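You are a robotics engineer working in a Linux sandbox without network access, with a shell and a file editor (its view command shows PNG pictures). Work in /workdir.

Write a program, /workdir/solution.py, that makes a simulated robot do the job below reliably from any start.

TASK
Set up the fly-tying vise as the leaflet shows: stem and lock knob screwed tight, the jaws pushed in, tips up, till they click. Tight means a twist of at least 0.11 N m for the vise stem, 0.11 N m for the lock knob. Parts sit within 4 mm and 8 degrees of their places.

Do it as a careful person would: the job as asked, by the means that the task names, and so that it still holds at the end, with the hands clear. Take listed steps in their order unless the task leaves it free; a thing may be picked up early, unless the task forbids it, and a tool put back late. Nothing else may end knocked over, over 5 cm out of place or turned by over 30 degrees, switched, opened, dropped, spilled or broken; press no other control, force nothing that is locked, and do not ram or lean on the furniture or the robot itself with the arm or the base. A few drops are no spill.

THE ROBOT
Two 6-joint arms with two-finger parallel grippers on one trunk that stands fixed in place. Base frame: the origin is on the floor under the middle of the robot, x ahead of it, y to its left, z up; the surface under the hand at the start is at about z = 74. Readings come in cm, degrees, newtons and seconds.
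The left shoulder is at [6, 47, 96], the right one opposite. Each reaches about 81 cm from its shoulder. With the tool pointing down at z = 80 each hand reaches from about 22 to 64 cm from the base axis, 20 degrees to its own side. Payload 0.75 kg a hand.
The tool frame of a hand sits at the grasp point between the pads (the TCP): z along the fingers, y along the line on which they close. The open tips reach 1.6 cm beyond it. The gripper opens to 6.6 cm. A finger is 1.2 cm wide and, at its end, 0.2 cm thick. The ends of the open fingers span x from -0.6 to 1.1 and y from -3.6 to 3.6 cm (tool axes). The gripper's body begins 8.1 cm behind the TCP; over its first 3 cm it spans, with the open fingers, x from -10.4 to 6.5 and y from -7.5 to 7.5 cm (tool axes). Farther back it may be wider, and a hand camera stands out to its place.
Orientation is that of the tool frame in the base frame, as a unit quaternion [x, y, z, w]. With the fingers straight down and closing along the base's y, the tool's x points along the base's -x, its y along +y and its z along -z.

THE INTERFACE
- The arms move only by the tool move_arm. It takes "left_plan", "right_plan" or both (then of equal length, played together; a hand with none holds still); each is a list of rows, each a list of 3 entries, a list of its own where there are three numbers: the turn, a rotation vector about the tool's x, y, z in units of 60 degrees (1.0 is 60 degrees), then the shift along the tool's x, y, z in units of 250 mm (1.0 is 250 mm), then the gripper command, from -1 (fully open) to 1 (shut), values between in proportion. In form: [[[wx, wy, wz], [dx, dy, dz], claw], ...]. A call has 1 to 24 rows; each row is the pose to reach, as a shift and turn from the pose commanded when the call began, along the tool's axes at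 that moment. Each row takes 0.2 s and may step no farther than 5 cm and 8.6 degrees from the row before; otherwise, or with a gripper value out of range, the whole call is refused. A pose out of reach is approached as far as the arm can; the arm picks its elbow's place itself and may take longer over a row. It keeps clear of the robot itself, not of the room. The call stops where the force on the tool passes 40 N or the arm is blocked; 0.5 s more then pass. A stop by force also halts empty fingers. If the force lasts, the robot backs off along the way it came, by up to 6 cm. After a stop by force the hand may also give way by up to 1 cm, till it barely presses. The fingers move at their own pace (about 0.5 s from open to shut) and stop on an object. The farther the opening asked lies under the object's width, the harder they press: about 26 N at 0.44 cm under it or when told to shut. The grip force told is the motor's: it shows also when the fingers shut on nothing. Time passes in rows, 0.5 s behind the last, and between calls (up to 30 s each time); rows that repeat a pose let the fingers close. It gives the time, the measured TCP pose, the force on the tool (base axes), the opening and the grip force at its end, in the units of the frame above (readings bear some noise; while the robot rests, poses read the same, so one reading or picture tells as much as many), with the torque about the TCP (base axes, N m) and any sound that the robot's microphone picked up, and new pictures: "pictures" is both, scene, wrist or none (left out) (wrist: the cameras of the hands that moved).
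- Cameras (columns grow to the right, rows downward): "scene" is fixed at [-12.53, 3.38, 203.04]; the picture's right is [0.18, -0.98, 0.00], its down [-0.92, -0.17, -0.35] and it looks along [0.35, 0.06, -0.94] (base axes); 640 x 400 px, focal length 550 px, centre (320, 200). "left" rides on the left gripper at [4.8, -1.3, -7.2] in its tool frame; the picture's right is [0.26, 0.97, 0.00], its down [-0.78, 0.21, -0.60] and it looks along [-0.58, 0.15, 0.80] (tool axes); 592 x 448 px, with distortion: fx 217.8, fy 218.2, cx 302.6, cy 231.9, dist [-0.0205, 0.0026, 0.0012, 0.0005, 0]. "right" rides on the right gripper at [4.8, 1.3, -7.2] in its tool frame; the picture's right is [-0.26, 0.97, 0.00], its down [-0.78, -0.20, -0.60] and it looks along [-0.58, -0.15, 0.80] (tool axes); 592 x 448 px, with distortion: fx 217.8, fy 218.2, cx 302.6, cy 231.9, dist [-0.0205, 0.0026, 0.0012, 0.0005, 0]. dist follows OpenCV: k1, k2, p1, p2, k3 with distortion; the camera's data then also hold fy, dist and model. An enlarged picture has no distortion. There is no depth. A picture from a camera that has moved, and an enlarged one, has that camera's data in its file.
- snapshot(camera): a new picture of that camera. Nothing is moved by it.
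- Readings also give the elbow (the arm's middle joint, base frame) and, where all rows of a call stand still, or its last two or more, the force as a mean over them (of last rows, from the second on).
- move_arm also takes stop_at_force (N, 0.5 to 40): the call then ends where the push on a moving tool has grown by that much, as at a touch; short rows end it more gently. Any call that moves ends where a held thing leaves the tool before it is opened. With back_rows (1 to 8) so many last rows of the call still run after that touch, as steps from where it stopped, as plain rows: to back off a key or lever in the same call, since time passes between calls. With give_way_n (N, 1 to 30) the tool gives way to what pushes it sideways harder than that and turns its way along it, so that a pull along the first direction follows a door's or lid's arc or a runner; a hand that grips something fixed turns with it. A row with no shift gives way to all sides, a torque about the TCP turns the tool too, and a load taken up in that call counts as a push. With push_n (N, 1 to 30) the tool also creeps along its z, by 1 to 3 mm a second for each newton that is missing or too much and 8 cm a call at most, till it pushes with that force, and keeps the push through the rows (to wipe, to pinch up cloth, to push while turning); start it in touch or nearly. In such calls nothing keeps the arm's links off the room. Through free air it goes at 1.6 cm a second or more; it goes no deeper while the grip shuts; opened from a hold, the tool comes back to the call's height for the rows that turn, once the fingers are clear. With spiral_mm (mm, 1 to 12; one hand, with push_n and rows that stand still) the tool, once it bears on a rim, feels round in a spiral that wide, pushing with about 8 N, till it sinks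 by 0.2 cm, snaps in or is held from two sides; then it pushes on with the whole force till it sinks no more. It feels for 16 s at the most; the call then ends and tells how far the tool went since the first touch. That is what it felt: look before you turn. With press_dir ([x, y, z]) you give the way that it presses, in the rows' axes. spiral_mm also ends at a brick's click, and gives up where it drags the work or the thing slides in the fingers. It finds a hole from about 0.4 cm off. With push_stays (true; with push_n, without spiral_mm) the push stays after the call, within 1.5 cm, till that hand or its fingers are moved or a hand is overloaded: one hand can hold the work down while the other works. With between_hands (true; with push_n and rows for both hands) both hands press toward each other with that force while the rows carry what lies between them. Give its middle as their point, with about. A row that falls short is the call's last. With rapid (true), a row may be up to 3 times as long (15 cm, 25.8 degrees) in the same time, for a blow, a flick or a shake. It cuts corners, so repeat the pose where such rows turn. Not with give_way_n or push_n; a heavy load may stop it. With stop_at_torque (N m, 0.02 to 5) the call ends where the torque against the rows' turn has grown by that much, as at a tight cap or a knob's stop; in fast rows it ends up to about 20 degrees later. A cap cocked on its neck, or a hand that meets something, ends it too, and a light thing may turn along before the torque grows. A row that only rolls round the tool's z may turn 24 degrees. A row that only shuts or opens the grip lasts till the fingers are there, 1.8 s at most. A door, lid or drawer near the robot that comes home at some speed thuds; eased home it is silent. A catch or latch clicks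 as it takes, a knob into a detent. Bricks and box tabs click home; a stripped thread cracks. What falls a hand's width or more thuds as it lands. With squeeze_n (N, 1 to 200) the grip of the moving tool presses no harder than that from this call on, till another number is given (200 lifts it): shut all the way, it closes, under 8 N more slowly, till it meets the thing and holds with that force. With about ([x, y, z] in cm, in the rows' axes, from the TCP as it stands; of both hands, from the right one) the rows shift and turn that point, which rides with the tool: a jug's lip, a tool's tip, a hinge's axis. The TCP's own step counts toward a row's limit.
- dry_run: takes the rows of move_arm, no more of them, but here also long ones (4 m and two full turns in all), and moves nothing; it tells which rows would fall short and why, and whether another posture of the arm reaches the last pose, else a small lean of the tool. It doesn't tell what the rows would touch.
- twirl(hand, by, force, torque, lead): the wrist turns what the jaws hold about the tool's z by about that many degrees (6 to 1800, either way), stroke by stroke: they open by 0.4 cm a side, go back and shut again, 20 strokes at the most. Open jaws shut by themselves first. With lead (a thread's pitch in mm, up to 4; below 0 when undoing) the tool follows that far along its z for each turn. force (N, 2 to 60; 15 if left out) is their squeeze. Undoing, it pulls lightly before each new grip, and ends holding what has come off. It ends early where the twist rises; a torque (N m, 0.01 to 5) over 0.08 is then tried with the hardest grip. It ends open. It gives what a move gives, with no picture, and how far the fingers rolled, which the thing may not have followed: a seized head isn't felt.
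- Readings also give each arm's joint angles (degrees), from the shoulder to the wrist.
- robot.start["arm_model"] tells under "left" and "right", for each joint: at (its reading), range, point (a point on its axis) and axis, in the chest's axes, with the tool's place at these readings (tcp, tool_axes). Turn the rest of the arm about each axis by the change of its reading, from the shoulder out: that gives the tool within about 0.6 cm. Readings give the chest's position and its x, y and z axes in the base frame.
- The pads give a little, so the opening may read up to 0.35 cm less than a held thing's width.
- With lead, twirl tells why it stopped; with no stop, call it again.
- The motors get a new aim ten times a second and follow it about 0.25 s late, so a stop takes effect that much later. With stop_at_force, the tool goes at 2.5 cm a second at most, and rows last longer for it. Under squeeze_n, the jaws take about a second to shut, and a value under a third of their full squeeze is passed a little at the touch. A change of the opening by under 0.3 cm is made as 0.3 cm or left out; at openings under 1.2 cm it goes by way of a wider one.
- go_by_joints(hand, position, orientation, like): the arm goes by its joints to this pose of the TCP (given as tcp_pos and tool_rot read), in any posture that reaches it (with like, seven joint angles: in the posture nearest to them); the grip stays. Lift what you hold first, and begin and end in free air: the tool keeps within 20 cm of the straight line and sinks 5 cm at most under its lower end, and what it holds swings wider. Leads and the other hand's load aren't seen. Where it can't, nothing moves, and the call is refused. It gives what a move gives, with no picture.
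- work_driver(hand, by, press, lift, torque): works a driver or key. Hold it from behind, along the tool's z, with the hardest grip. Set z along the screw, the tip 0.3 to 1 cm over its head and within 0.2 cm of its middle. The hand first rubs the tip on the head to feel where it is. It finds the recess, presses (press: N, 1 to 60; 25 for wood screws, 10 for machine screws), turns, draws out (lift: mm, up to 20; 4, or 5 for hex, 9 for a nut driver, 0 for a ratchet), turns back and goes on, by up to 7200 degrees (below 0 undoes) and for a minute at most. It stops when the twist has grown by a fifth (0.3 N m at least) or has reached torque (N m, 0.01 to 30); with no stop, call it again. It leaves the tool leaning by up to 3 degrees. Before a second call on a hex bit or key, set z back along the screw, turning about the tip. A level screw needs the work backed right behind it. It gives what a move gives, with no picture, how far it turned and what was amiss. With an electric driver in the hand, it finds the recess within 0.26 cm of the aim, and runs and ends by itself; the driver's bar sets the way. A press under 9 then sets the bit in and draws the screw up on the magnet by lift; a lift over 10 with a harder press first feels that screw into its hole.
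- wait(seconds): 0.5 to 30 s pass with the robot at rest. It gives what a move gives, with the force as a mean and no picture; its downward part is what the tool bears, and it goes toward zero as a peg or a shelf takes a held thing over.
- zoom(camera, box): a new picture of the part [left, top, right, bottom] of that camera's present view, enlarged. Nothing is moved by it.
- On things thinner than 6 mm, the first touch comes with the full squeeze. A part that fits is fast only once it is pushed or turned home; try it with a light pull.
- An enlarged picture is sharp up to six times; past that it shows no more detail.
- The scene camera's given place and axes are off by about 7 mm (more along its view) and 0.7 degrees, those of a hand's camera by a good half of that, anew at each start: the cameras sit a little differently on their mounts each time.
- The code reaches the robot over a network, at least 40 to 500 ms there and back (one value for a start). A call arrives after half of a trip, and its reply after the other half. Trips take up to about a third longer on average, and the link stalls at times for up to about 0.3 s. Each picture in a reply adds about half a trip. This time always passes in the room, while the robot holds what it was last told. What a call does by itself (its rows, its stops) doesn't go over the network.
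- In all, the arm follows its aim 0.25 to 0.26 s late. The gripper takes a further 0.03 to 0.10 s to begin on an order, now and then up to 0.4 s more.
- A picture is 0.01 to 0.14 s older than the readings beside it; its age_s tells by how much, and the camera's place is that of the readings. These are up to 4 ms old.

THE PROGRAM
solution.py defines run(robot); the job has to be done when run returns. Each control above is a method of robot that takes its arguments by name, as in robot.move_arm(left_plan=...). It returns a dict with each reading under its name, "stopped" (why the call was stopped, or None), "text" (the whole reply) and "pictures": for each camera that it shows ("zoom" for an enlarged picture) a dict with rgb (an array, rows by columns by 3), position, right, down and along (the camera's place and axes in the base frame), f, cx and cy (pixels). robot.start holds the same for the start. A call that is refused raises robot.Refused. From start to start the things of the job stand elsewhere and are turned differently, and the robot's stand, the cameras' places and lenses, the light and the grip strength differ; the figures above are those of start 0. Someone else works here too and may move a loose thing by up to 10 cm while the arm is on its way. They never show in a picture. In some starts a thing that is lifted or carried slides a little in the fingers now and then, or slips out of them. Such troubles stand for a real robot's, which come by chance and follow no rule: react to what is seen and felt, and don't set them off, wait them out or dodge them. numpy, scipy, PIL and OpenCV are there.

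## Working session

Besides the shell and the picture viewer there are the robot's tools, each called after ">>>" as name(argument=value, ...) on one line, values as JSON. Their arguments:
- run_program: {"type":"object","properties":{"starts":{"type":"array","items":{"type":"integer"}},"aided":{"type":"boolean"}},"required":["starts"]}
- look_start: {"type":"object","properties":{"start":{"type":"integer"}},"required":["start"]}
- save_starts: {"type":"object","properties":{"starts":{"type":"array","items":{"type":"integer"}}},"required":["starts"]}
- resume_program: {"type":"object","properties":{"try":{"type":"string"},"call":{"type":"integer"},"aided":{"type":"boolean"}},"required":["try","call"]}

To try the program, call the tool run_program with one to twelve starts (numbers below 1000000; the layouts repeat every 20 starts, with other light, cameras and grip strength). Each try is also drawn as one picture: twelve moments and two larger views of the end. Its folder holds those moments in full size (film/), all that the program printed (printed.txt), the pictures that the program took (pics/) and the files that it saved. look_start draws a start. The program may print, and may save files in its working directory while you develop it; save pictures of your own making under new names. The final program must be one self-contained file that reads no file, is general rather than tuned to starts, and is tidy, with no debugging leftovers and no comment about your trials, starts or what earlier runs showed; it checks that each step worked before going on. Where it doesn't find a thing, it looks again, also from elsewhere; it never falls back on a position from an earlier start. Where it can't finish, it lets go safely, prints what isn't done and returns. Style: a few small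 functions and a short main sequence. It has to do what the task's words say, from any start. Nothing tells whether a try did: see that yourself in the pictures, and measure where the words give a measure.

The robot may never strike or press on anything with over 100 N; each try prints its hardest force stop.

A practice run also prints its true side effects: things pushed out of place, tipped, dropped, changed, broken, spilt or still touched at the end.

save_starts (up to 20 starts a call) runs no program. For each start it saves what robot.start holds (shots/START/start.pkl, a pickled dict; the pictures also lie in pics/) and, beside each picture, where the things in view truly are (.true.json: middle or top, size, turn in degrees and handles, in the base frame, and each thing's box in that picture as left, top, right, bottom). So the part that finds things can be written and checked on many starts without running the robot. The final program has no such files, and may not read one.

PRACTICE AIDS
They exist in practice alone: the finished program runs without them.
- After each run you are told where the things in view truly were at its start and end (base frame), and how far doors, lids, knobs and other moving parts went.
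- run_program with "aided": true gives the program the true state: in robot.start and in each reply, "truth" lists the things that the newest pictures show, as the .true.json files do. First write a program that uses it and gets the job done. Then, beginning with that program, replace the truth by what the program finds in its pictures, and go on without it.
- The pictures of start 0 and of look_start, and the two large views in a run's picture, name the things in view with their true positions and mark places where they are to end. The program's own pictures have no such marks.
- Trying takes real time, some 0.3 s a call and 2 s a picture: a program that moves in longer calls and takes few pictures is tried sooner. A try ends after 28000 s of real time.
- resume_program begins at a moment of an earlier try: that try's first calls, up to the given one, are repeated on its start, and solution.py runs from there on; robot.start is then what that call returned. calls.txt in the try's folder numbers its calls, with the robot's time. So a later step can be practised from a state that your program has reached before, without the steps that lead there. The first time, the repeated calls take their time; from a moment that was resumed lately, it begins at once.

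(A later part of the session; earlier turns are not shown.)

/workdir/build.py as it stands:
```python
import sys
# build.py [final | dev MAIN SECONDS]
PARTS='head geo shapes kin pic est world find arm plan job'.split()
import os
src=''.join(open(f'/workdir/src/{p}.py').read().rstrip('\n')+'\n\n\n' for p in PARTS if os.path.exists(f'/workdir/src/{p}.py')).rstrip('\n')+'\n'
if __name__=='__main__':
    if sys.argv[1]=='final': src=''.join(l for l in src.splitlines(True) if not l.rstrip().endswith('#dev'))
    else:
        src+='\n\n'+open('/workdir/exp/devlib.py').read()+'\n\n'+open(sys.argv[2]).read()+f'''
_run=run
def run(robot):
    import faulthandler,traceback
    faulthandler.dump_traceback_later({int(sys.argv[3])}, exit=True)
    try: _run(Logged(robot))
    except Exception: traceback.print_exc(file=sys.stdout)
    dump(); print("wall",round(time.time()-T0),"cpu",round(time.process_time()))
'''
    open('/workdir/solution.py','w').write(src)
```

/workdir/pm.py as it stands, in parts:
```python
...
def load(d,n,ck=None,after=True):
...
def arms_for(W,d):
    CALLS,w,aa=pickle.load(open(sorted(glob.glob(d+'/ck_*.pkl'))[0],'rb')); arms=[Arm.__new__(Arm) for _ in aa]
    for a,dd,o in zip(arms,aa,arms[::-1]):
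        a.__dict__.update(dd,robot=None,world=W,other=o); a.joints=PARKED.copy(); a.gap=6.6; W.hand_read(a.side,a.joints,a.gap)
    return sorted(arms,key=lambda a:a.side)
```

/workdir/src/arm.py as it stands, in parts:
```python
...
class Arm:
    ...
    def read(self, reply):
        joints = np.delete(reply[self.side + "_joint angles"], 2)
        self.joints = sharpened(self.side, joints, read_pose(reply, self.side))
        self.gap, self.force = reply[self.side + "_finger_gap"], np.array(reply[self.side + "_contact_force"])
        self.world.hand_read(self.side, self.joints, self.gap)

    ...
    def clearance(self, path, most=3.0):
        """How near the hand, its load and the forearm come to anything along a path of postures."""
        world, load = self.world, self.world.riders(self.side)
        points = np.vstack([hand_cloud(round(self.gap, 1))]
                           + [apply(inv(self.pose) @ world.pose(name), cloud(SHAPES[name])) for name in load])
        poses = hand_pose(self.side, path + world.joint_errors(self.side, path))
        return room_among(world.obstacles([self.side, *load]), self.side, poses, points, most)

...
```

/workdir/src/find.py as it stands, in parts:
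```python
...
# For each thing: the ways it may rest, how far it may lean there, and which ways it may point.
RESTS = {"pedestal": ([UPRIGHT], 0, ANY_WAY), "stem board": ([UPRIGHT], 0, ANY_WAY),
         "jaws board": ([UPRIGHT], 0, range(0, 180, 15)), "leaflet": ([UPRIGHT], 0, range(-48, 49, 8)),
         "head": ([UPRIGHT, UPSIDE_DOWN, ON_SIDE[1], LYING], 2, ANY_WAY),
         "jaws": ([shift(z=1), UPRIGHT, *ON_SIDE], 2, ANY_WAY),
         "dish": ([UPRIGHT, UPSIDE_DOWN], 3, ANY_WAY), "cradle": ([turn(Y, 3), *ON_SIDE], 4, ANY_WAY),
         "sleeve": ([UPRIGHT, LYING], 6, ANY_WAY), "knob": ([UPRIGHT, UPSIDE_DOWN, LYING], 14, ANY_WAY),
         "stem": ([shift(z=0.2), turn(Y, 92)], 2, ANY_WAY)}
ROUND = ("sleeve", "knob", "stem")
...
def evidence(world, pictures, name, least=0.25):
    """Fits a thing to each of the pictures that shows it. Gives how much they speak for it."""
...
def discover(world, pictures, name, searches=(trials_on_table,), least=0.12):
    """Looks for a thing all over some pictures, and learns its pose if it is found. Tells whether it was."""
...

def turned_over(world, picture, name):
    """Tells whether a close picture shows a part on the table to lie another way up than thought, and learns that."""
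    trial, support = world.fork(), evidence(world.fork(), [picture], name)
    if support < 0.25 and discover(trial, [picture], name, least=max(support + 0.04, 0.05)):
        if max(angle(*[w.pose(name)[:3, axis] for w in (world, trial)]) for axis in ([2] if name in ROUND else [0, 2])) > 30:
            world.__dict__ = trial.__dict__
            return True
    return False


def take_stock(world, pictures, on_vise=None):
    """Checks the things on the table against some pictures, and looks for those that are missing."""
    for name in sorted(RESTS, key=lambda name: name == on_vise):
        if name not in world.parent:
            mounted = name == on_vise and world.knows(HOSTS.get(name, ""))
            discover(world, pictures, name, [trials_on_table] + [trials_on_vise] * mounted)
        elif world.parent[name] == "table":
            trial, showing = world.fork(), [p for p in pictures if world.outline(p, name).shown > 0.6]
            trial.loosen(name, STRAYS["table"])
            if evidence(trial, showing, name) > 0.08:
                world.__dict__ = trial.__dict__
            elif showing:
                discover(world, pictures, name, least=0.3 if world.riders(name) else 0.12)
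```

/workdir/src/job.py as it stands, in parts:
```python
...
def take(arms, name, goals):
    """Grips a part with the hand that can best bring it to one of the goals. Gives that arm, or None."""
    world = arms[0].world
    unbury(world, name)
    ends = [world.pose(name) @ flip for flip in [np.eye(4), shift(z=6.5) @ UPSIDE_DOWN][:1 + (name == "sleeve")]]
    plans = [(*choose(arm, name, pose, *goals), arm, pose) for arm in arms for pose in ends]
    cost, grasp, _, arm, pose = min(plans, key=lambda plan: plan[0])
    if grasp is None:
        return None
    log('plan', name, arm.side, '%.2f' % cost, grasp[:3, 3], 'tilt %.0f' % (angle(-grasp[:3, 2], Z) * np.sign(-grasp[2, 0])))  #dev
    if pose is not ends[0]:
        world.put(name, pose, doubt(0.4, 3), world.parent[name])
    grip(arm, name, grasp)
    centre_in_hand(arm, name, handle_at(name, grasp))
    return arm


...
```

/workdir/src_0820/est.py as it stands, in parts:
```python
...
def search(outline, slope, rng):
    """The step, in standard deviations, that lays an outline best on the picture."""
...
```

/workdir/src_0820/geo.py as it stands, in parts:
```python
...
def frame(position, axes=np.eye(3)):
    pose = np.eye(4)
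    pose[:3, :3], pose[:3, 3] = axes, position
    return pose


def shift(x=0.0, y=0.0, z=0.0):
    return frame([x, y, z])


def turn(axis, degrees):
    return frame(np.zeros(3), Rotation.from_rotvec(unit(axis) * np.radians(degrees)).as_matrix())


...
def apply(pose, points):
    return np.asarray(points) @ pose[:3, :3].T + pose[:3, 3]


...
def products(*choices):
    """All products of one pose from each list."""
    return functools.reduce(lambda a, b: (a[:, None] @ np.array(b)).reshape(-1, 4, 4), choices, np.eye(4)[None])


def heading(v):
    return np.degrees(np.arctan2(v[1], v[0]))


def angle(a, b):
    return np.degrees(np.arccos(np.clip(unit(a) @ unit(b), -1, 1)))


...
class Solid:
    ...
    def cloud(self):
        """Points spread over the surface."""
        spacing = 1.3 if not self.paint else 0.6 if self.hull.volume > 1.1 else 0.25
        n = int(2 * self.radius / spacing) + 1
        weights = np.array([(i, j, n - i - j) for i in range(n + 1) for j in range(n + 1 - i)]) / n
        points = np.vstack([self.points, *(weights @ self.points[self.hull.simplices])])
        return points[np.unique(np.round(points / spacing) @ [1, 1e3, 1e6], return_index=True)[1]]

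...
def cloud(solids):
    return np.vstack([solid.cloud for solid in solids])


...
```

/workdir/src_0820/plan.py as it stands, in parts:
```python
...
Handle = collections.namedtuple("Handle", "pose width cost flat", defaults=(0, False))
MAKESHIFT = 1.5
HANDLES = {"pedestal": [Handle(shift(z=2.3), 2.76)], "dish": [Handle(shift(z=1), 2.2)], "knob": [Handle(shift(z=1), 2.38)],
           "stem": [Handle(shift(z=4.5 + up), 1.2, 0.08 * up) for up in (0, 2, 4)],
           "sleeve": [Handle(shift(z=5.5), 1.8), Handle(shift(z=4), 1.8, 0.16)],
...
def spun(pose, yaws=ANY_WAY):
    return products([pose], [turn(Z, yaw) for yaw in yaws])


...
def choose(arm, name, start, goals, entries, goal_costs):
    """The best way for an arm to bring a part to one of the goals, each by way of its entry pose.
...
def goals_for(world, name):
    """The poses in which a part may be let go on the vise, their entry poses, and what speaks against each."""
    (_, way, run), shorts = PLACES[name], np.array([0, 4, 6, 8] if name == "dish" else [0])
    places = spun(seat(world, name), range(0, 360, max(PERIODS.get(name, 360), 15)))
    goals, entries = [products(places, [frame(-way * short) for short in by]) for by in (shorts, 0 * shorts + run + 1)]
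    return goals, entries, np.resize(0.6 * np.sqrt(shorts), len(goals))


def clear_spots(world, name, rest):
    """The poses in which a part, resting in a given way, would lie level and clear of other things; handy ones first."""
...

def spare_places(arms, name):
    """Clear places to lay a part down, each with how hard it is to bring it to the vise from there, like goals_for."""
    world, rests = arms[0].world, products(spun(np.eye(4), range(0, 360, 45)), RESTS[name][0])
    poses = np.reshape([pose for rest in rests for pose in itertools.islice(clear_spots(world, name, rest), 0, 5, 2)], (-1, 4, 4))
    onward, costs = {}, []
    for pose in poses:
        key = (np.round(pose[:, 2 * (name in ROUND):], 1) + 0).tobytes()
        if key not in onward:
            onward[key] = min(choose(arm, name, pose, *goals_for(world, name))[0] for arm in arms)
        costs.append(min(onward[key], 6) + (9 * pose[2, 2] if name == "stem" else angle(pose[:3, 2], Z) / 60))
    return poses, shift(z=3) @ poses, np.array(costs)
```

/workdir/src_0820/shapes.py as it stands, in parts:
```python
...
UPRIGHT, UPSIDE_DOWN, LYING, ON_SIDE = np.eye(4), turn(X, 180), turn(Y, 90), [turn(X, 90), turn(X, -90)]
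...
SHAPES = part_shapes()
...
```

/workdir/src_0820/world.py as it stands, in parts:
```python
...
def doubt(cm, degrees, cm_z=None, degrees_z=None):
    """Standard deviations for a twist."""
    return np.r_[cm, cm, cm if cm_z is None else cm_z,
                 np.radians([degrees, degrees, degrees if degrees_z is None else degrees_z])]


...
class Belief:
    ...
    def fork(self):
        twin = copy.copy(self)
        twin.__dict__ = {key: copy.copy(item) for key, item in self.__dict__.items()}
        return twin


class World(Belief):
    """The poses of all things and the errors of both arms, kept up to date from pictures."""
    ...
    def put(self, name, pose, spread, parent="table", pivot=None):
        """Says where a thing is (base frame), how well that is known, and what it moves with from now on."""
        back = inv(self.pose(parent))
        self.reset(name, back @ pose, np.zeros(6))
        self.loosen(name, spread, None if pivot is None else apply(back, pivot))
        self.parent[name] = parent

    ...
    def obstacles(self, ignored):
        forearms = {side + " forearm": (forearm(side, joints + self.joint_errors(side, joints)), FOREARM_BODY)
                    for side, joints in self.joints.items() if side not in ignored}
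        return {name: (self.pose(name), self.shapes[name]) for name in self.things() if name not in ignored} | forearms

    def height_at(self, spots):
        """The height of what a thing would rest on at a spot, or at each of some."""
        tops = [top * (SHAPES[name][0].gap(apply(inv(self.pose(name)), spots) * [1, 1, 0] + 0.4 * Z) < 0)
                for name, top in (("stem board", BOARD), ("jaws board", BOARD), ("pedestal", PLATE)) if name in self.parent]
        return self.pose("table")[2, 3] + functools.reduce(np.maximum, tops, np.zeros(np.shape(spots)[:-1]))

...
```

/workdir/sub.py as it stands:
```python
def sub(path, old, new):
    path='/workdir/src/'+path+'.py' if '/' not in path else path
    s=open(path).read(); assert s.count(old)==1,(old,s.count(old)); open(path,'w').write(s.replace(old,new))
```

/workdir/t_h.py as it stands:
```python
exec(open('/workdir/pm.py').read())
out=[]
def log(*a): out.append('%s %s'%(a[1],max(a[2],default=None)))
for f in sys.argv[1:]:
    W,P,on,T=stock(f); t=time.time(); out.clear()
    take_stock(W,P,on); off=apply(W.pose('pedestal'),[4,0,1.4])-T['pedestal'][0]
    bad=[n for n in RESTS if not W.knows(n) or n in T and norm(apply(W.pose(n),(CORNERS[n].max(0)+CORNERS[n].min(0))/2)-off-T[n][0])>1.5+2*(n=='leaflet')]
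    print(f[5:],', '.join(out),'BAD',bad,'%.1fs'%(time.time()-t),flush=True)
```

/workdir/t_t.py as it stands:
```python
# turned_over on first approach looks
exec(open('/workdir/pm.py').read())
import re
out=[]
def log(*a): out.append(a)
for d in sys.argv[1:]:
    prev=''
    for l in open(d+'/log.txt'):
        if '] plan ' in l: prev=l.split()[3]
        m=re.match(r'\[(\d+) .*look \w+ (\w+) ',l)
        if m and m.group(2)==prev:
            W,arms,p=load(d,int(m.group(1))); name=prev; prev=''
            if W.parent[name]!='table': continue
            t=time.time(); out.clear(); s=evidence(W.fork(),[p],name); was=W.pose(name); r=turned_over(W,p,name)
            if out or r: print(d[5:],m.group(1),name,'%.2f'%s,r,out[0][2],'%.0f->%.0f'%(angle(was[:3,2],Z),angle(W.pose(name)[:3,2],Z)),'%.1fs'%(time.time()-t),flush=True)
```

```bash
cd /workdir; export OMP_NUM_THREADS=1 OPENBLAS_NUM_THREADS=1; cat > /tmp/e.py <<'E'
from sub import sub
s=open('/workdir/src/find.py').read()
a=s.index('def turned_over('); b=s.index('def take_stock(')
s=s[:a]+'''def lies_otherwise(world, picture, name):
    """Tells whether a close picture shows a part on the table to lie otherwise than was thought, and learns how."""
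    trial, support = world.fork(), evidence(world.fork(), [picture], name)
    if support > 0.25 or not discover(trial, [picture], name, least=max(support + 0.03, 0.04)):
        return False
    tipped = angle(world.pose(name)[:3, 2], trial.pose(name)[:3, 2]) > 30
    if not tipped and evidence(trial.fork(), [picture], name) < max(support + 0.3, 0.2):
        return False
    world.__dict__ = trial.__dict__
    return True


'''+s[b:]
open('/workdir/src/find.py','w').write(s)
sub('job','turned_over(','lies_otherwise(')
E
PYTHONPATH=/workdir python3 /tmp/e.py; sed -i 's/turned_over(/lies_otherwise(/' t_t.py
cat > t_q.py <<'E'
# planner coverage for dropped parts: t_q.py part rest_index n ck...
exec(open('/workdir/pm.py').read())
def log(*a): pass
name,ri,n=sys.argv[1],int(sys.argv[2]),int(sys.argv[3]); rng=np.random.default_rng(1)
def show(g): return 'tilt %.0f'%(angle(-g[:3,2],Z)*np.sign(-g[2,0]))
for d in sys.argv[4:]:
    CALLS,w,aa=pickle.load(open(d+'/ck_%s_1.pkl'%name,'rb'))
    for k in range(n):
        W=World(); W.__dict__.update(copy.deepcopy(w),shapes=dict(SHAPES)); arms=arms_for(W,d); t=time.time()
        p0=W.pose(name)[:3,3]
        for _ in range(300):
            rest=turn(Z,rng.uniform(0,360))@RESTS[name][0][ri]; c=p0+np.r_[rng.normal(0,5,2),0]
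            pose=frame(c*[1,1,0])@rest; pts=apply(pose,cloud(SHAPES[name])); h=W.height_at(pts)
            pose=shift(z=(h-pts[:,2]).max())@pose
            if np.ptp(h)==0 and clearance(apply(pose,cloud(SHAPES[name])),W.obstacles([name,'table','stem board','jaws board','pedestal']).values())>0.2: break
        W.put(name,pose,doubt(.1,1)); s='%s (%.0f %.0f %.0f)'%(d[5:],*pose[:2,3],heading(rest[:3,0]))
        for step in range(4):
            p=W.pose(name); r=min([choose(a,name,p,*goals_for(W,name))+(a.side,) for a in arms],key=lambda r:r[0])
            if r[1] is not None: s+=' DIRECT %s %.1f %s'%(r[3][0],r[0],show(r[1])); break
            pl=spare_places(arms,name); r=min([choose(a,name,p,*pl)+(a.side,) for a in arms],key=lambda r:r[0])
            if r[1] is None: s+=' NONE'; break
            g=r[2]; s+=' -> %s %.1f %s z%.0f x%.0f'%(r[3][0],r[0],show(r[1]),angle(g[:3,2],Z),angle(g[:3,0],Z))
            if 'settled' in globals(): g=settled(W,name,g)
            W.put(name,g,doubt(.1,1))
        print(s,'%.0fs'%(time.time()-t),flush=True)
E
R="runs/044_start104 runs/044_start105 runs/044_start107 runs/044_start113 runs/044_start116 runs/046_start122 runs/046_start128 runs/046_start130"; (timeout 280 python3 t_q.py head 1 1 $R > /tmp/a.txt 2>&1 &  timeout 280 python3 t_q.py knob 1 1 $R > /tmp/b.txt 2>&1; wait); cat /tmp/a.txt /tmp/b.txt
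```

```text
044_start104 (44 -9 -176) -> r 10.1 tilt 135 z180 x90 -> r 9.9 tilt 165 z180 x90 -> r 9.9 tilt 165 z180 x90 -> r 9.9 tilt 165 z180 x90 79s
044_start105 (40 -8 119) -> r 8.6 tilt 135 z90 x180 -> r 8.4 tilt 135 z90 x180 -> r 8.4 tilt 135 z90 x180 -> r 8.4 tilt 135 z90 x180 50s
044_start107 (36 -3 163) -> r 7.9 tilt 150 z90 x180 DIRECT l 4.0 tilt -24 12s
044_start113 (27 -8 -14) -> r 10.0 tilt 165 z180 x90 -> r 4.8 tilt 150 z90 x180 DIRECT l 2.0 tilt -50 32s
044_start116 (40 -6 100) -> r 8.6 tilt 135 z90 x180 -> r 8.4 tilt 135 z90 x180 -> r 8.4 tilt 135 z90 x180 -> r 8.4 tilt 135 z90 x180 50s
046_start122 (27 -11 -170) -> r 3.4 tilt 150 z90 x180 DIRECT l 0.6 tilt 42 19s
046_start128 (36 -14 -176) -> r 3.8 tilt 150 z90 x180 DIRECT r 0.9 tilt 50 20s
044_start104 (40 -22 10) -> r 13.2 tilt 165 z180 x90 -> r 13.3 tilt 165 z180 x90 -> r 13.3 tilt 165 z180 x90 -> r 13.3 tilt 165 z180 x90 134s
044_start105 (41 -22 119) NONE 23s
044_start107 (36 -16 163) NONE 29s
044_start113 (35 -16 73) NONE 28s
044_start116 (56 6 101) NONE 22s
046_start122 (30 4 -14) NONE 34s
```

```bash
cd /workdir; export OMP_NUM_THREADS=1 OPENBLAS_NUM_THREADS=1; cat > /tmp/e.py <<'E'
from sub import sub
s=open('/workdir/src/plan.py').read()
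a=s.index('def spare_places(')
s=s[:a]+'''def spare_places(arms, name):
    """Clear places to lay a part down, each with how hard it is to bring it to the vise from there, like goals_for.

    The way on from a place may lead by a place in which the part rests in an earlier of its ways."""
    world, ways, places = arms[0].world, [goals_for(arms[0].world, name)], {}

    def onward(pose):
        for way in ways if pose[2, 2] > -0.5 else ():
            cost = min(choose(arm, name, pose, *way)[0] for arm in arms)
            if cost < 9:
                return cost
        return np.random.uniform(9, 12)

    for rest in RESTS[name][0]:
        known = {}
        for turned in products(spun(np.eye(4), range(0, 360, 45)), [rest]):
            for pose in itertools.islice(clear_spots(world, name, turned), 0, 5, 2):
                key = (np.round(pose[:, 2 * (name in ROUND):], 1) + 0).tobytes()
                known[key] = known.get(key) or onward(pose) + (9 * pose[2, 2] if name == "stem" else angle(pose[:3, 2], Z) / 60)
                places[len(places)] = pose, known[key]
        poses, costs = np.reshape([p for p, _ in places.values()], (-1, 4, 4)), np.array([c for _, c in places.values()])
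        ways[1:] = [(poses, shift(z=3) @ poses, costs + 1)]
    return poses, shift(z=3) @ poses, costs
'''
open('/workdir/src/plan.py','w').write(s)
sub('plan','''"knob": [Handle(shift(z=1), 2.38)],
''','''
           "knob": [Handle(shift(z=1), 2.38), Handle(shift(z=0.55), 2.38, MAKESHIFT)],
''')
sub('plan','2.2)], \n','2.2)],\n')
sub('find','[UPRIGHT, UPSIDE_DOWN, ON_SIDE[1], LYING]','[UPRIGHT, LYING, ON_SIDE[1], UPSIDE_DOWN]')
sub('find','[UPRIGHT, UPSIDE_DOWN, LYING], 14','[UPRIGHT, LYING, UPSIDE_DOWN], 14')
E
PYTHONPATH=/workdir python3 /tmp/e.py; R="runs/044_start104 runs/044_start105 runs/044_start107 runs/044_start113 runs/044_start116 runs/046_start122 runs/046_start128 runs/046_start130"; (timeout 240 python3 t_q.py head 3 1 $R > /tmp/a.txt 2>&1 &  timeout 240 python3 t_q.py knob 2 1 $R > /tmp/b.txt 2>&1; wait); cat /tmp/a.txt /tmp/b.txt
```

```text
044_start104 (44 -9 -176) -> r 13.4 tilt 135 z180 x90 -> r 13.3 tilt 135 z180 x90 -> r 13.1 tilt 165 z180 x90 -> r 3.3 tilt 150 z90 x180 114s
044_start105 (40 -8 119) -> r 6.2 tilt 135 z90 x180 -> l 2.6 tilt 34 z0 x90 DIRECT l 1.1 tilt 12 61s
044_start104 (40 -22 10) -> r 6.2 tilt -135 z90 x180 DIRECT r 1.0 tilt 90 47s
044_start105 (41 -22 119) -> r 5.6 tilt 135 z90 x180 DIRECT l 1.1 tilt 75 28s
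044_start107 (36 -16 163) -> r 8.1 tilt 150 z90 x180 DIRECT l 1.0 tilt 75 38s
044_start113 (35 -16 73) -> r 6.0 tilt 135 z90 x180 DIRECT l 1.5 tilt -90 41s
044_start116 (56 6 101) NONE 26s
```

```bash
cd /workdir; export OMP_NUM_THREADS=1 OPENBLAS_NUM_THREADS=1; cat > /tmp/e.py <<'E'
from sub import sub
sub('plan','''        for way in ways if pose[2, 2] > -0.5 else ():
''','''        for way in ways:
''')
sub('plan','''    for rest in RESTS[name][0]:
        known = {}
''','''    for rest in [rest for rest in RESTS[name][0] if rest[2, 2] > -0.5 or world.pose(name)[2, 2] < -0.5]:
        known = {}
''')
E
PYTHONPATH=/workdir python3 /tmp/e.py; sed -i 's/for step in range(4)/for step in range(int(os.environ.get("STEPS",3)))/' t_q.py; (STEPS=2 timeout 120 python3 t_q.py jaws 2 1 runs/044_start104 runs/044_start105 runs/044_start107 runs/044_start113 runs/044_start116 runs/046_start122 > /tmp/a.txt 2>&1 &  STEPS=2 timeout 120 python3 t_q.py jaws 3 1 runs/046_start128 runs/046_start130 runs/046_start132 runs/046_start123 runs/044_start108 runs/044_start119 > /tmp/b.txt 2>&1; wait); cat /tmp/a.txt /tmp/b.txt; grep -A14 "DROP jaws" runs/046_start122/log.txt | cut -c1-200 | grep -v CHECK
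```

```text
044_start104 (56 31 -18) NONE 10s
044_start105 (52 33 119) DIRECT l 4.2 tilt 90 0s
044_start107 (44 35 163) -> l 8.5 tilt 90 z90 x90 DIRECT r 3.8 tilt 90 15s
044_start113 (52 39 101) NONE 14s
044_start116 (43 30 100) NONE 6s
046_start122 (38 26 42) DIRECT l 2.9 tilt 90 0s
046_start128 (49 30 -18) -> l 13.4 tilt 90 z90 x90 -> l 14.2 tilt 90 z90 x90 25s
046_start130 (42 28 119) DIRECT l 6.1 tilt 90 0s
046_start132 (44 37 163) DIRECT l 8.3 tilt -90 0s
046_start123 (45 32 73) DIRECT l 5.9 tilt 90 0s
044_start108 (50 33 101) -> l 13.5 tilt 90 z90 x90 -> l 13.7 tilt 90 z90 x90 26s
044_start119 (35 33 -14) -> l 10.6 tilt -90 z90 x90 DIRECT l 5.8 tilt 90 7s
[458 840s] DROP jaws [46.55 23.84 85.32]
[461 844s] TROUBLE dropped
[470 856s] discover jaws [-0.14, 0.16, -0.12, -0.07, -0.18, -0.11, -0.12, -0.13, -0.15] ('table', array([ 58.42,  27.64,  75.39,  53.3 , -99.35, -94.64])) {'jaws': ([56.0, 24.2, 74.8], 142.0, 90)}
[470 856s] plan jaws left 3.38 [4.39 1.06 0.23] tilt -90
[474 868s] look left jaws jaws 0.21 0.18 |jaws board 0.24 moved [ 0.16  0.11  0.11 -2.95 -0.46 -1.46]
[476 870s] look left jaws jaws 0.34 0.33 0.26 moved [ 0.08 -0.12  0.11 -1.2  -1.17 -0.54]
[482 882s] grip jaws 2.02 [3.99 0.23 2.29]
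[484 883s] look left jaws jaws 0.32 0.22 moved [ 0.01 -0.15  0.35  2.63 -1.86 -0.23]
[486 890s] look left jaws jaws 0.28 0.26 |stem board 0.16 |cradle 0.29 moved [ 0.   -0.01 -0.    0.63  0.11  0.19]
[488 895s] look right jaws jaws 0.25 0.24 0.29 |head 0.48 0.32 0.29 |pedestal -0.01 |jaws board 0.40 |dish 0.26 |cradle 0.36 |sleeve -0.09 |knob 0.30 |stem 0.39 moved [ 0.22  0.   -0.59  0.31  0.23  0
[489 895s] look left jaws jaws 0.30 0.32 |head 0.28 0.25 |pedestal -0.03 |stem board 0.19 |dish 0.04 |cradle 0.34 |sleeve -0.10 moved [-0.01  0.01  0.02  0.14 -0.05  0.08]
[491 900s] look left jaws jaws 0.32 0.32 |head 0.27 0.25 moved [ 0.02 -0.03 -0.02  0.27  0.01 -0.24]
[492 900s] look right jaws jaws 0.30 0.34 0.30 0.34 |head 0.51 0.25 moved [ 0.32  0.33 -0.28 -0.19 -0.    0.2 ]
```

```bash
cd /workdir; for s in 120 121 122 123 124 126 128 129 130 132 138; do python3 - $s <<'E'
import re,sys
s=sys.argv[1]; L=open(f'/workdir/runs/046_start{s}/log.txt').read().split('\n'); out=s+':'
for i,l in enumerate(L):
    if '] tight ' in l or 'LOOSENED' in l:
        m=re.search(r'stem \[[^\]]*\] yaw (-?\d+)',l); y=(int(m.group(1))+45)%90-45 if m else None
        hy=[x for x in L[i-12:i] if 'hand yaw' in x]; tw=[re.search(r'turn (\d+) twist (\S+)',x).groups() for x in L[max(0,i-22):i] if '] turn ' in x][-3:]
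        out+=' | %s true %s hand %s %s'%(l.split()[3] if 'tight' in l else 'LOOS',y,hy and hy[-1].split()[-1],' '.join(a+':'+b for a,b in tw))
print(out)
E
done; grep "\] turn \|idle\|straddle" runs/046_start124/log.txt | tail -14 | cut -c1-170
```

```text
120: | stem true 3 hand 2.6 1434:0.19 1438:0.21 1442:0.23
121: | stem true 7 hand 6.7 1424:0.09 1438:0.19 1442:0.24
122: | stem true 2 hand 2.3 1424:0.08 1438:0.25 1442:0.25 | knob true 0 hand -18.6 2172:0.16 2176:0.18 2180:0.24 | knob true -2 hand -0.6 2182:0.21 2184:0.26
123: | stem true 7 hand -5.3 1446:0.20 1450:0.21 1454:0.22 | knob true 1 hand 0.9 2238:0.08 2252:0.20 2256:0.25 | knob true 1 hand 0.2 2258:0.22 2260:0.25
124: | stem true -7 hand -7.0 1434:0.09 1448:0.17 1452:0.24
126: | stem true 4 hand 4.4 1432:0.20 1436:0.20 1440:0.24
128: | stem true 5 hand 4.8 1432:0.14 1436:0.18 1440:0.24 | knob true 4 hand -19.1 2154:0.09 2168:0.07 2182:0.25 | knob true 0 hand 0.5 2184:0.24 2186:0.24
129: | stem true -2 hand -3.6 1442:0.19 1446:0.19 1450:0.25
130: | stem true 5 hand 2.7 1435:0.20 1439:0.19 1443:0.22 | knob true 3 hand -21.1 2180:0.14 2184:0.22 2188:0.22
132: | stem true -2 hand -1.4 1434:0.17 1438:0.22 1442:0.27 | knob true -5 hand -27.2 2166:0.09 2180:0.20 2184:0.32 | LOOS true -3 hand []  | knob true -5 hand 7.0 2192:0.18 2196:0.21 2200:0.26
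138: | stem true 3 hand 3.4 1420:0.07 1434:0.19 1438:0.23
[102 188s] turn 299 twist 0.03 lag -0.6 gap 0.75 z 93.26 [37.32  5.8  93.03] [-0.02] {'stem': ([36.7, 5.5, 85.0], -36.0, 0)} {'pedestal': ([40.6, 4.6, 75.4], 167.0, 0)}
[111 207s] turn 568 twist 0.03 lag -0.8 gap 0.75 z 92.75 [37.28  5.82 93.03] [-0.06] {'stem': ([36.7, 5.5, 84.9], 54.0, 0)} {'pedestal': ([40.6, 4.6, 75.4], 167.0, 0)}
[117 218s] turn 838 twist 0.03 lag -0.6 gap 0.75 z 92.87 [37.31  5.78 93.03] [0.04] {'stem': ([36.7, 5.5, 84.8], 144.0, 0)} {'pedestal': ([40.6, 4.6, 75.4], 167.0, 0)}
[123 230s] turn 1107 twist 0.07 lag -0.7 gap 0.71 z 92.92 [37.29  5.79 93.03] [0.08] {'stem': ([36.7, 5.5, 84.7], -127.0, 0)} {'pedestal': ([40.6, 4.6, 75.4], 167.0, 0)}
[129 242s] turn 1370 twist 0.06 lag -0.6 gap 0.75 z 93.03 [37.3   5.79 93.03] [0.02] {'stem': ([36.7, 5.5, 84.6], -30.0, 0)} {'pedestal': ([40.6, 4.6, 75.4], 167.0, 0)}
[136 253s] turn 1372 twist 0.04 lag -0.0 gap 0.71 z 92.92 [37.29  5.8  93.03] [0.05] {'stem': ([36.7, 5.5, 84.6], -33.0, 0)} {'pedestal': ([40.6, 4.6, 75.4], 167.0, 0)}
[137 254s] turn 1375 twist 0.03 lag 0.1 gap 0.71 z 92.91 [37.3   5.79 93.03] [0.05] {'stem': ([36.7, 5.5, 84.6], -35.0, 0)} {'pedestal': ([40.6, 4.6, 75.4], 167.0, 0)}
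[138 255s] turn 1378 twist 0.06 lag -0.4 gap 0.71 z 92.91 [37.3   5.79 93.03] [0.05] {'stem': ([36.7, 5.5, 84.6], -38.0, 0)} {'pedestal': ([40.6, 4.6, 75.4], 167.0, 0)}
[139 256s] turn 1392 twist 0.05 lag -0.7 gap 0.71 z 92.91 [37.29  5.8  93.03] [0.05] {'stem': ([36.7, 5.5, 84.6], -51.0, 0)} {'pedestal': ([40.6, 4.6, 75.4], 167.0, 0)}
[140 257s] turn 1406 twist 0.09 lag -0.6 gap 0.71 z 92.91 [37.29  5.81 93.03] [0.04] {'stem': ([36.7, 5.5, 84.6], -66.0, 0)} {'pedestal': ([40.6, 4.6, 75.4], 167.0, 0)}
[141 258s] turn 1420 twist 0.04 lag -0.5 gap 0.71 z 92.90 [37.29  5.8  93.03] [0.04] {'stem': ([36.7, 5.5, 84.6], -80.0, 0)} {'pedestal': ([40.6, 4.6, 75.4], 167.0, 0)}
[142 259s] turn 1434 twist 0.09 lag -0.5 gap 0.71 z 92.90 [37.29  5.8  93.03] [0.04] {'stem': ([36.7, 5.5, 84.6], -94.0, 0)} {'pedestal': ([40.6, 4.6, 75.4], 167.0, 0)}
[143 260s] turn 1448 twist 0.17 lag -0.8 gap 0.71 z 92.90 [37.29  5.82 93.03] [0.05] {'stem': ([36.7, 5.5, 84.6], -106.0, 0)} {'pedestal': ([40.6, 4.6, 75.4], 167.0, 0)}
[144 261s] turn 1452 twist 0.24 lag -0.6 gap 0.71 z 92.89 [37.29  5.81 93.03] [0.07] {'stem': ([36.7, 5.5, 84.6], -110.0, 0)} {'pedestal': ([40.6, 4.6, 75.4], 167.0, 0)}
```

```bash
cd /workdir; python3 - <<'E'
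import re,glob
for f in sorted(glob.glob('/workdir/runs/04[46]_start*/log.txt')):
    L=open(f).read().split('\n'); T=[]
    for l in L:
        if '] tight ' in l: break
        m=re.search(r"\] turn (\d+) twist (\S+) .*'stem': \(\[.*?, .*?, (\S+)\], (\S+),.*'pedestal': \(\[.*?\], (\S+),",l)
        if m: T.append((int(m[1]),float(m[2]),float(m[3]),float(m[4])-float(m[5])))
    if len(T)<3: continue
    w=lambda y:(y+45)%90-45
    st=[l for l in L if 'straddle' in l][:1]
    m=re.search(r"stem \[.*?(\S+) *\] yaw (\S+)",st[0])
    print(f[14:26],'straddle z',m[1],'yaw %3.0f'%w(float(m[2])),'| first %d phase %3.0f z %.1f'%(T[0][0],w(T[0][3]+45),T[0][2]),'| end',T[-1][0],'%3.0f'%w(T[-1][3]),T[-2][1],T[-1][1],' diff %3.0f'%w(T[-1][3]-T[0][3]-45))
E
```

```text
044_start104 straddle z 11.1 yaw  -1 | first 45 phase   6 z 85.1 | end 1448   0 0.22 0.24  diff  -6
044_start105 straddle z 11.1 yaw  -5 | first 45 phase   1 z 85.1 | end 1438   1 0.22 0.27  diff   0
044_start107 straddle z 11.1 yaw  -5 | first 45 phase   2 z 85.1 | end 1442   0 0.18 0.18  diff  -2
044_start108 straddle z 11.1 yaw  -4 | first 45 phase   3 z 85.1 | end 1444   2 0.2 0.25  diff  -1
044_start111 straddle z 11.1 yaw  -5 | first 45 phase   1 z 85.1 | end 1442   2 0.19 0.25  diff   1
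044_start113 straddle z 11.1 yaw   3 | first 45 phase   9 z 85.1 | end 1442   8 0.2 0.22  diff  -1
044_start114 straddle z 11.1 yaw  -4 | first 45 phase   3 z 85.1 | end 1448  -2 0.23 0.23  diff  -5
044_start115 straddle z 11.1 yaw  -2 | first 45 phase  12 z 85.1 | end 1446   4 0.17 0.24  diff  -8
044_start116 straddle z 11.1 yaw  -5 | first 45 phase   2 z 85.1 | end 1442  -1 0.22 0.21  diff  -3
044_start117 straddle z 11.1 yaw  -7 | first 45 phase  -1 z 85.1 | end 1442  -2 0.18 0.23  diff  -1
044_start118 straddle z 11.1 yaw  -5 | first 45 phase  15 z 85.1 | end 1448   5 0.19 0.2  diff -10
044_start119 straddle z 11.1 yaw  -4 | first 45 phase   2 z 85.1 | end 1438   2 0.21 0.2  diff   0
046_start120 straddle z 11.1 yaw  -3 | first 45 phase   3 z 85.1 | end 1442   3 0.21 0.23  diff   0
046_start121 straddle z 11.1 yaw   1 | first 45 phase   8 z 85.1 | end 1442   7 0.19 0.24  diff  -1
046_start122 straddle z 11.1 yaw  -1 | first 45 phase   5 z 85.1 | end 1442   2 0.25 0.25  diff  -3
046_start123 straddle z 11.1 yaw  -1 | first 45 phase   6 z 85.1 | end 1454   7 0.21 0.22  diff   1
046_start124 straddle z 11.1 yaw  -2 | first 45 phase   5 z 85.1 | end 1452  -7 0.17 0.24  diff -12
046_start126 straddle z 11.1 yaw  -3 | first 45 phase   4 z 85.1 | end 1440   4 0.2 0.24  diff   0
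046_start128 straddle z 11.1 yaw  -3 | first 45 phase   3 z 85.1 | end 1440   5 0.18 0.24  diff   2
046_start129 straddle z 11.1 yaw  -1 | first 45 phase   6 z 85.1 | end 1450  -2 0.19 0.25  diff  -8
046_start130 straddle z 11.1 yaw  -2 | first 45 phase   5 z 85.1 | end 1443   5 0.19 0.22  diff   0
046_start132 straddle z 11.1 yaw  -5 | first 45 phase   1 z 85.1 | end 1442  -2 0.22 0.27  diff  -3
046_start138 straddle z 11.1 yaw  -5 | first 45 phase   1 z 85.1 | end 1438   3 0.19 0.23  diff   2
```

```bash
cd /workdir; export OMP_NUM_THREADS=1 OPENBLAS_NUM_THREADS=1; cat > /tmp/e.py <<'E'
from sub import sub
sub('plan','shift(z=2.3) @ turn(Z, -2)','shift(z=2.3) @ turn(Z, -1)')
E
PYTHONPATH=/workdir python3 /tmp/e.py; cat exp/none.py; python3 build.py dev exp/none.py 2700; timeout 200 python3 t_t.py runs/046_start124 runs/046_start128 runs/046_start130 | cut -c1-150; timeout 100 python3 t_h.py runs/046_start126/S018.pkl runs/046_start120/S018.pkl
```

```text
046_start124 23 stem 0.25 False [0.28, -0.22, -0.06, -0.13] 0->0 0.8s
046_start124 244 cradle 0.09 False [0.1, 0.13, 0.16, 0.16, 0.17, 0.12] 0->0 1.0s
046_start124 486 head 0.24 False [0.03, -0.24, -0.14, -0.25, -0.09, -0.23] 178->178 1.0s
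046_start124 517 head 0.25 False [-0.04, -0.25, -0.23, -0.24, -0.24, -0.15] 178->178 1.0s
046_start124 697 head 0.23 False [0.05, -0.25, -0.25, -0.24, -0.23, -0.15] 177->177 1.0s
046_start128 23 stem 0.19 False [0.18] 0->0 0.3s
046_start128 199 sleeve 0.08 True [0.46, -0.25, -0.25, -0.23, -0.25, -0.25] 6->1 1.0s
046_start128 233 cradle 0.07 False [0.05, 0.11, 0.14, 0.12, 0.13, 0.07] 1->1 1.0s
046_start128 313 knob -0.10 True [0.36, -0.16, -0.18, -0.16, -0.16, -0.21] 19->0 1.0s
046_start130 40 stem 0.17 False [0.17, -0.14, -0.14, -0.13, -0.08, -0.16] 0->0 0.9s
046_start130 222 cradle 0.01 False [0.01, 0.11, 0.15, 0.12, 0.15, 0.15] 4->4 1.2s
046_start126/S018.pkl pedestal 2.32, stem board 0.71, jaws board 1.64, leaflet 1.77, head 0.55, jaws 0.87, dish 0.88, cradle 0.67, sleeve 0.2, knob -0.01, stem 0.32 BAD ['sleeve', 'knob'] 19.4s
046_start120/S018.pkl pedestal 1.61, stem board 0.76, jaws board 0.38, leaflet 1.22, head 0.73, jaws 0.44, dish 0.76, cradle 0.75, sleeve 1.41, knob 0.81, stem 0.39 BAD [] 18.3s
```

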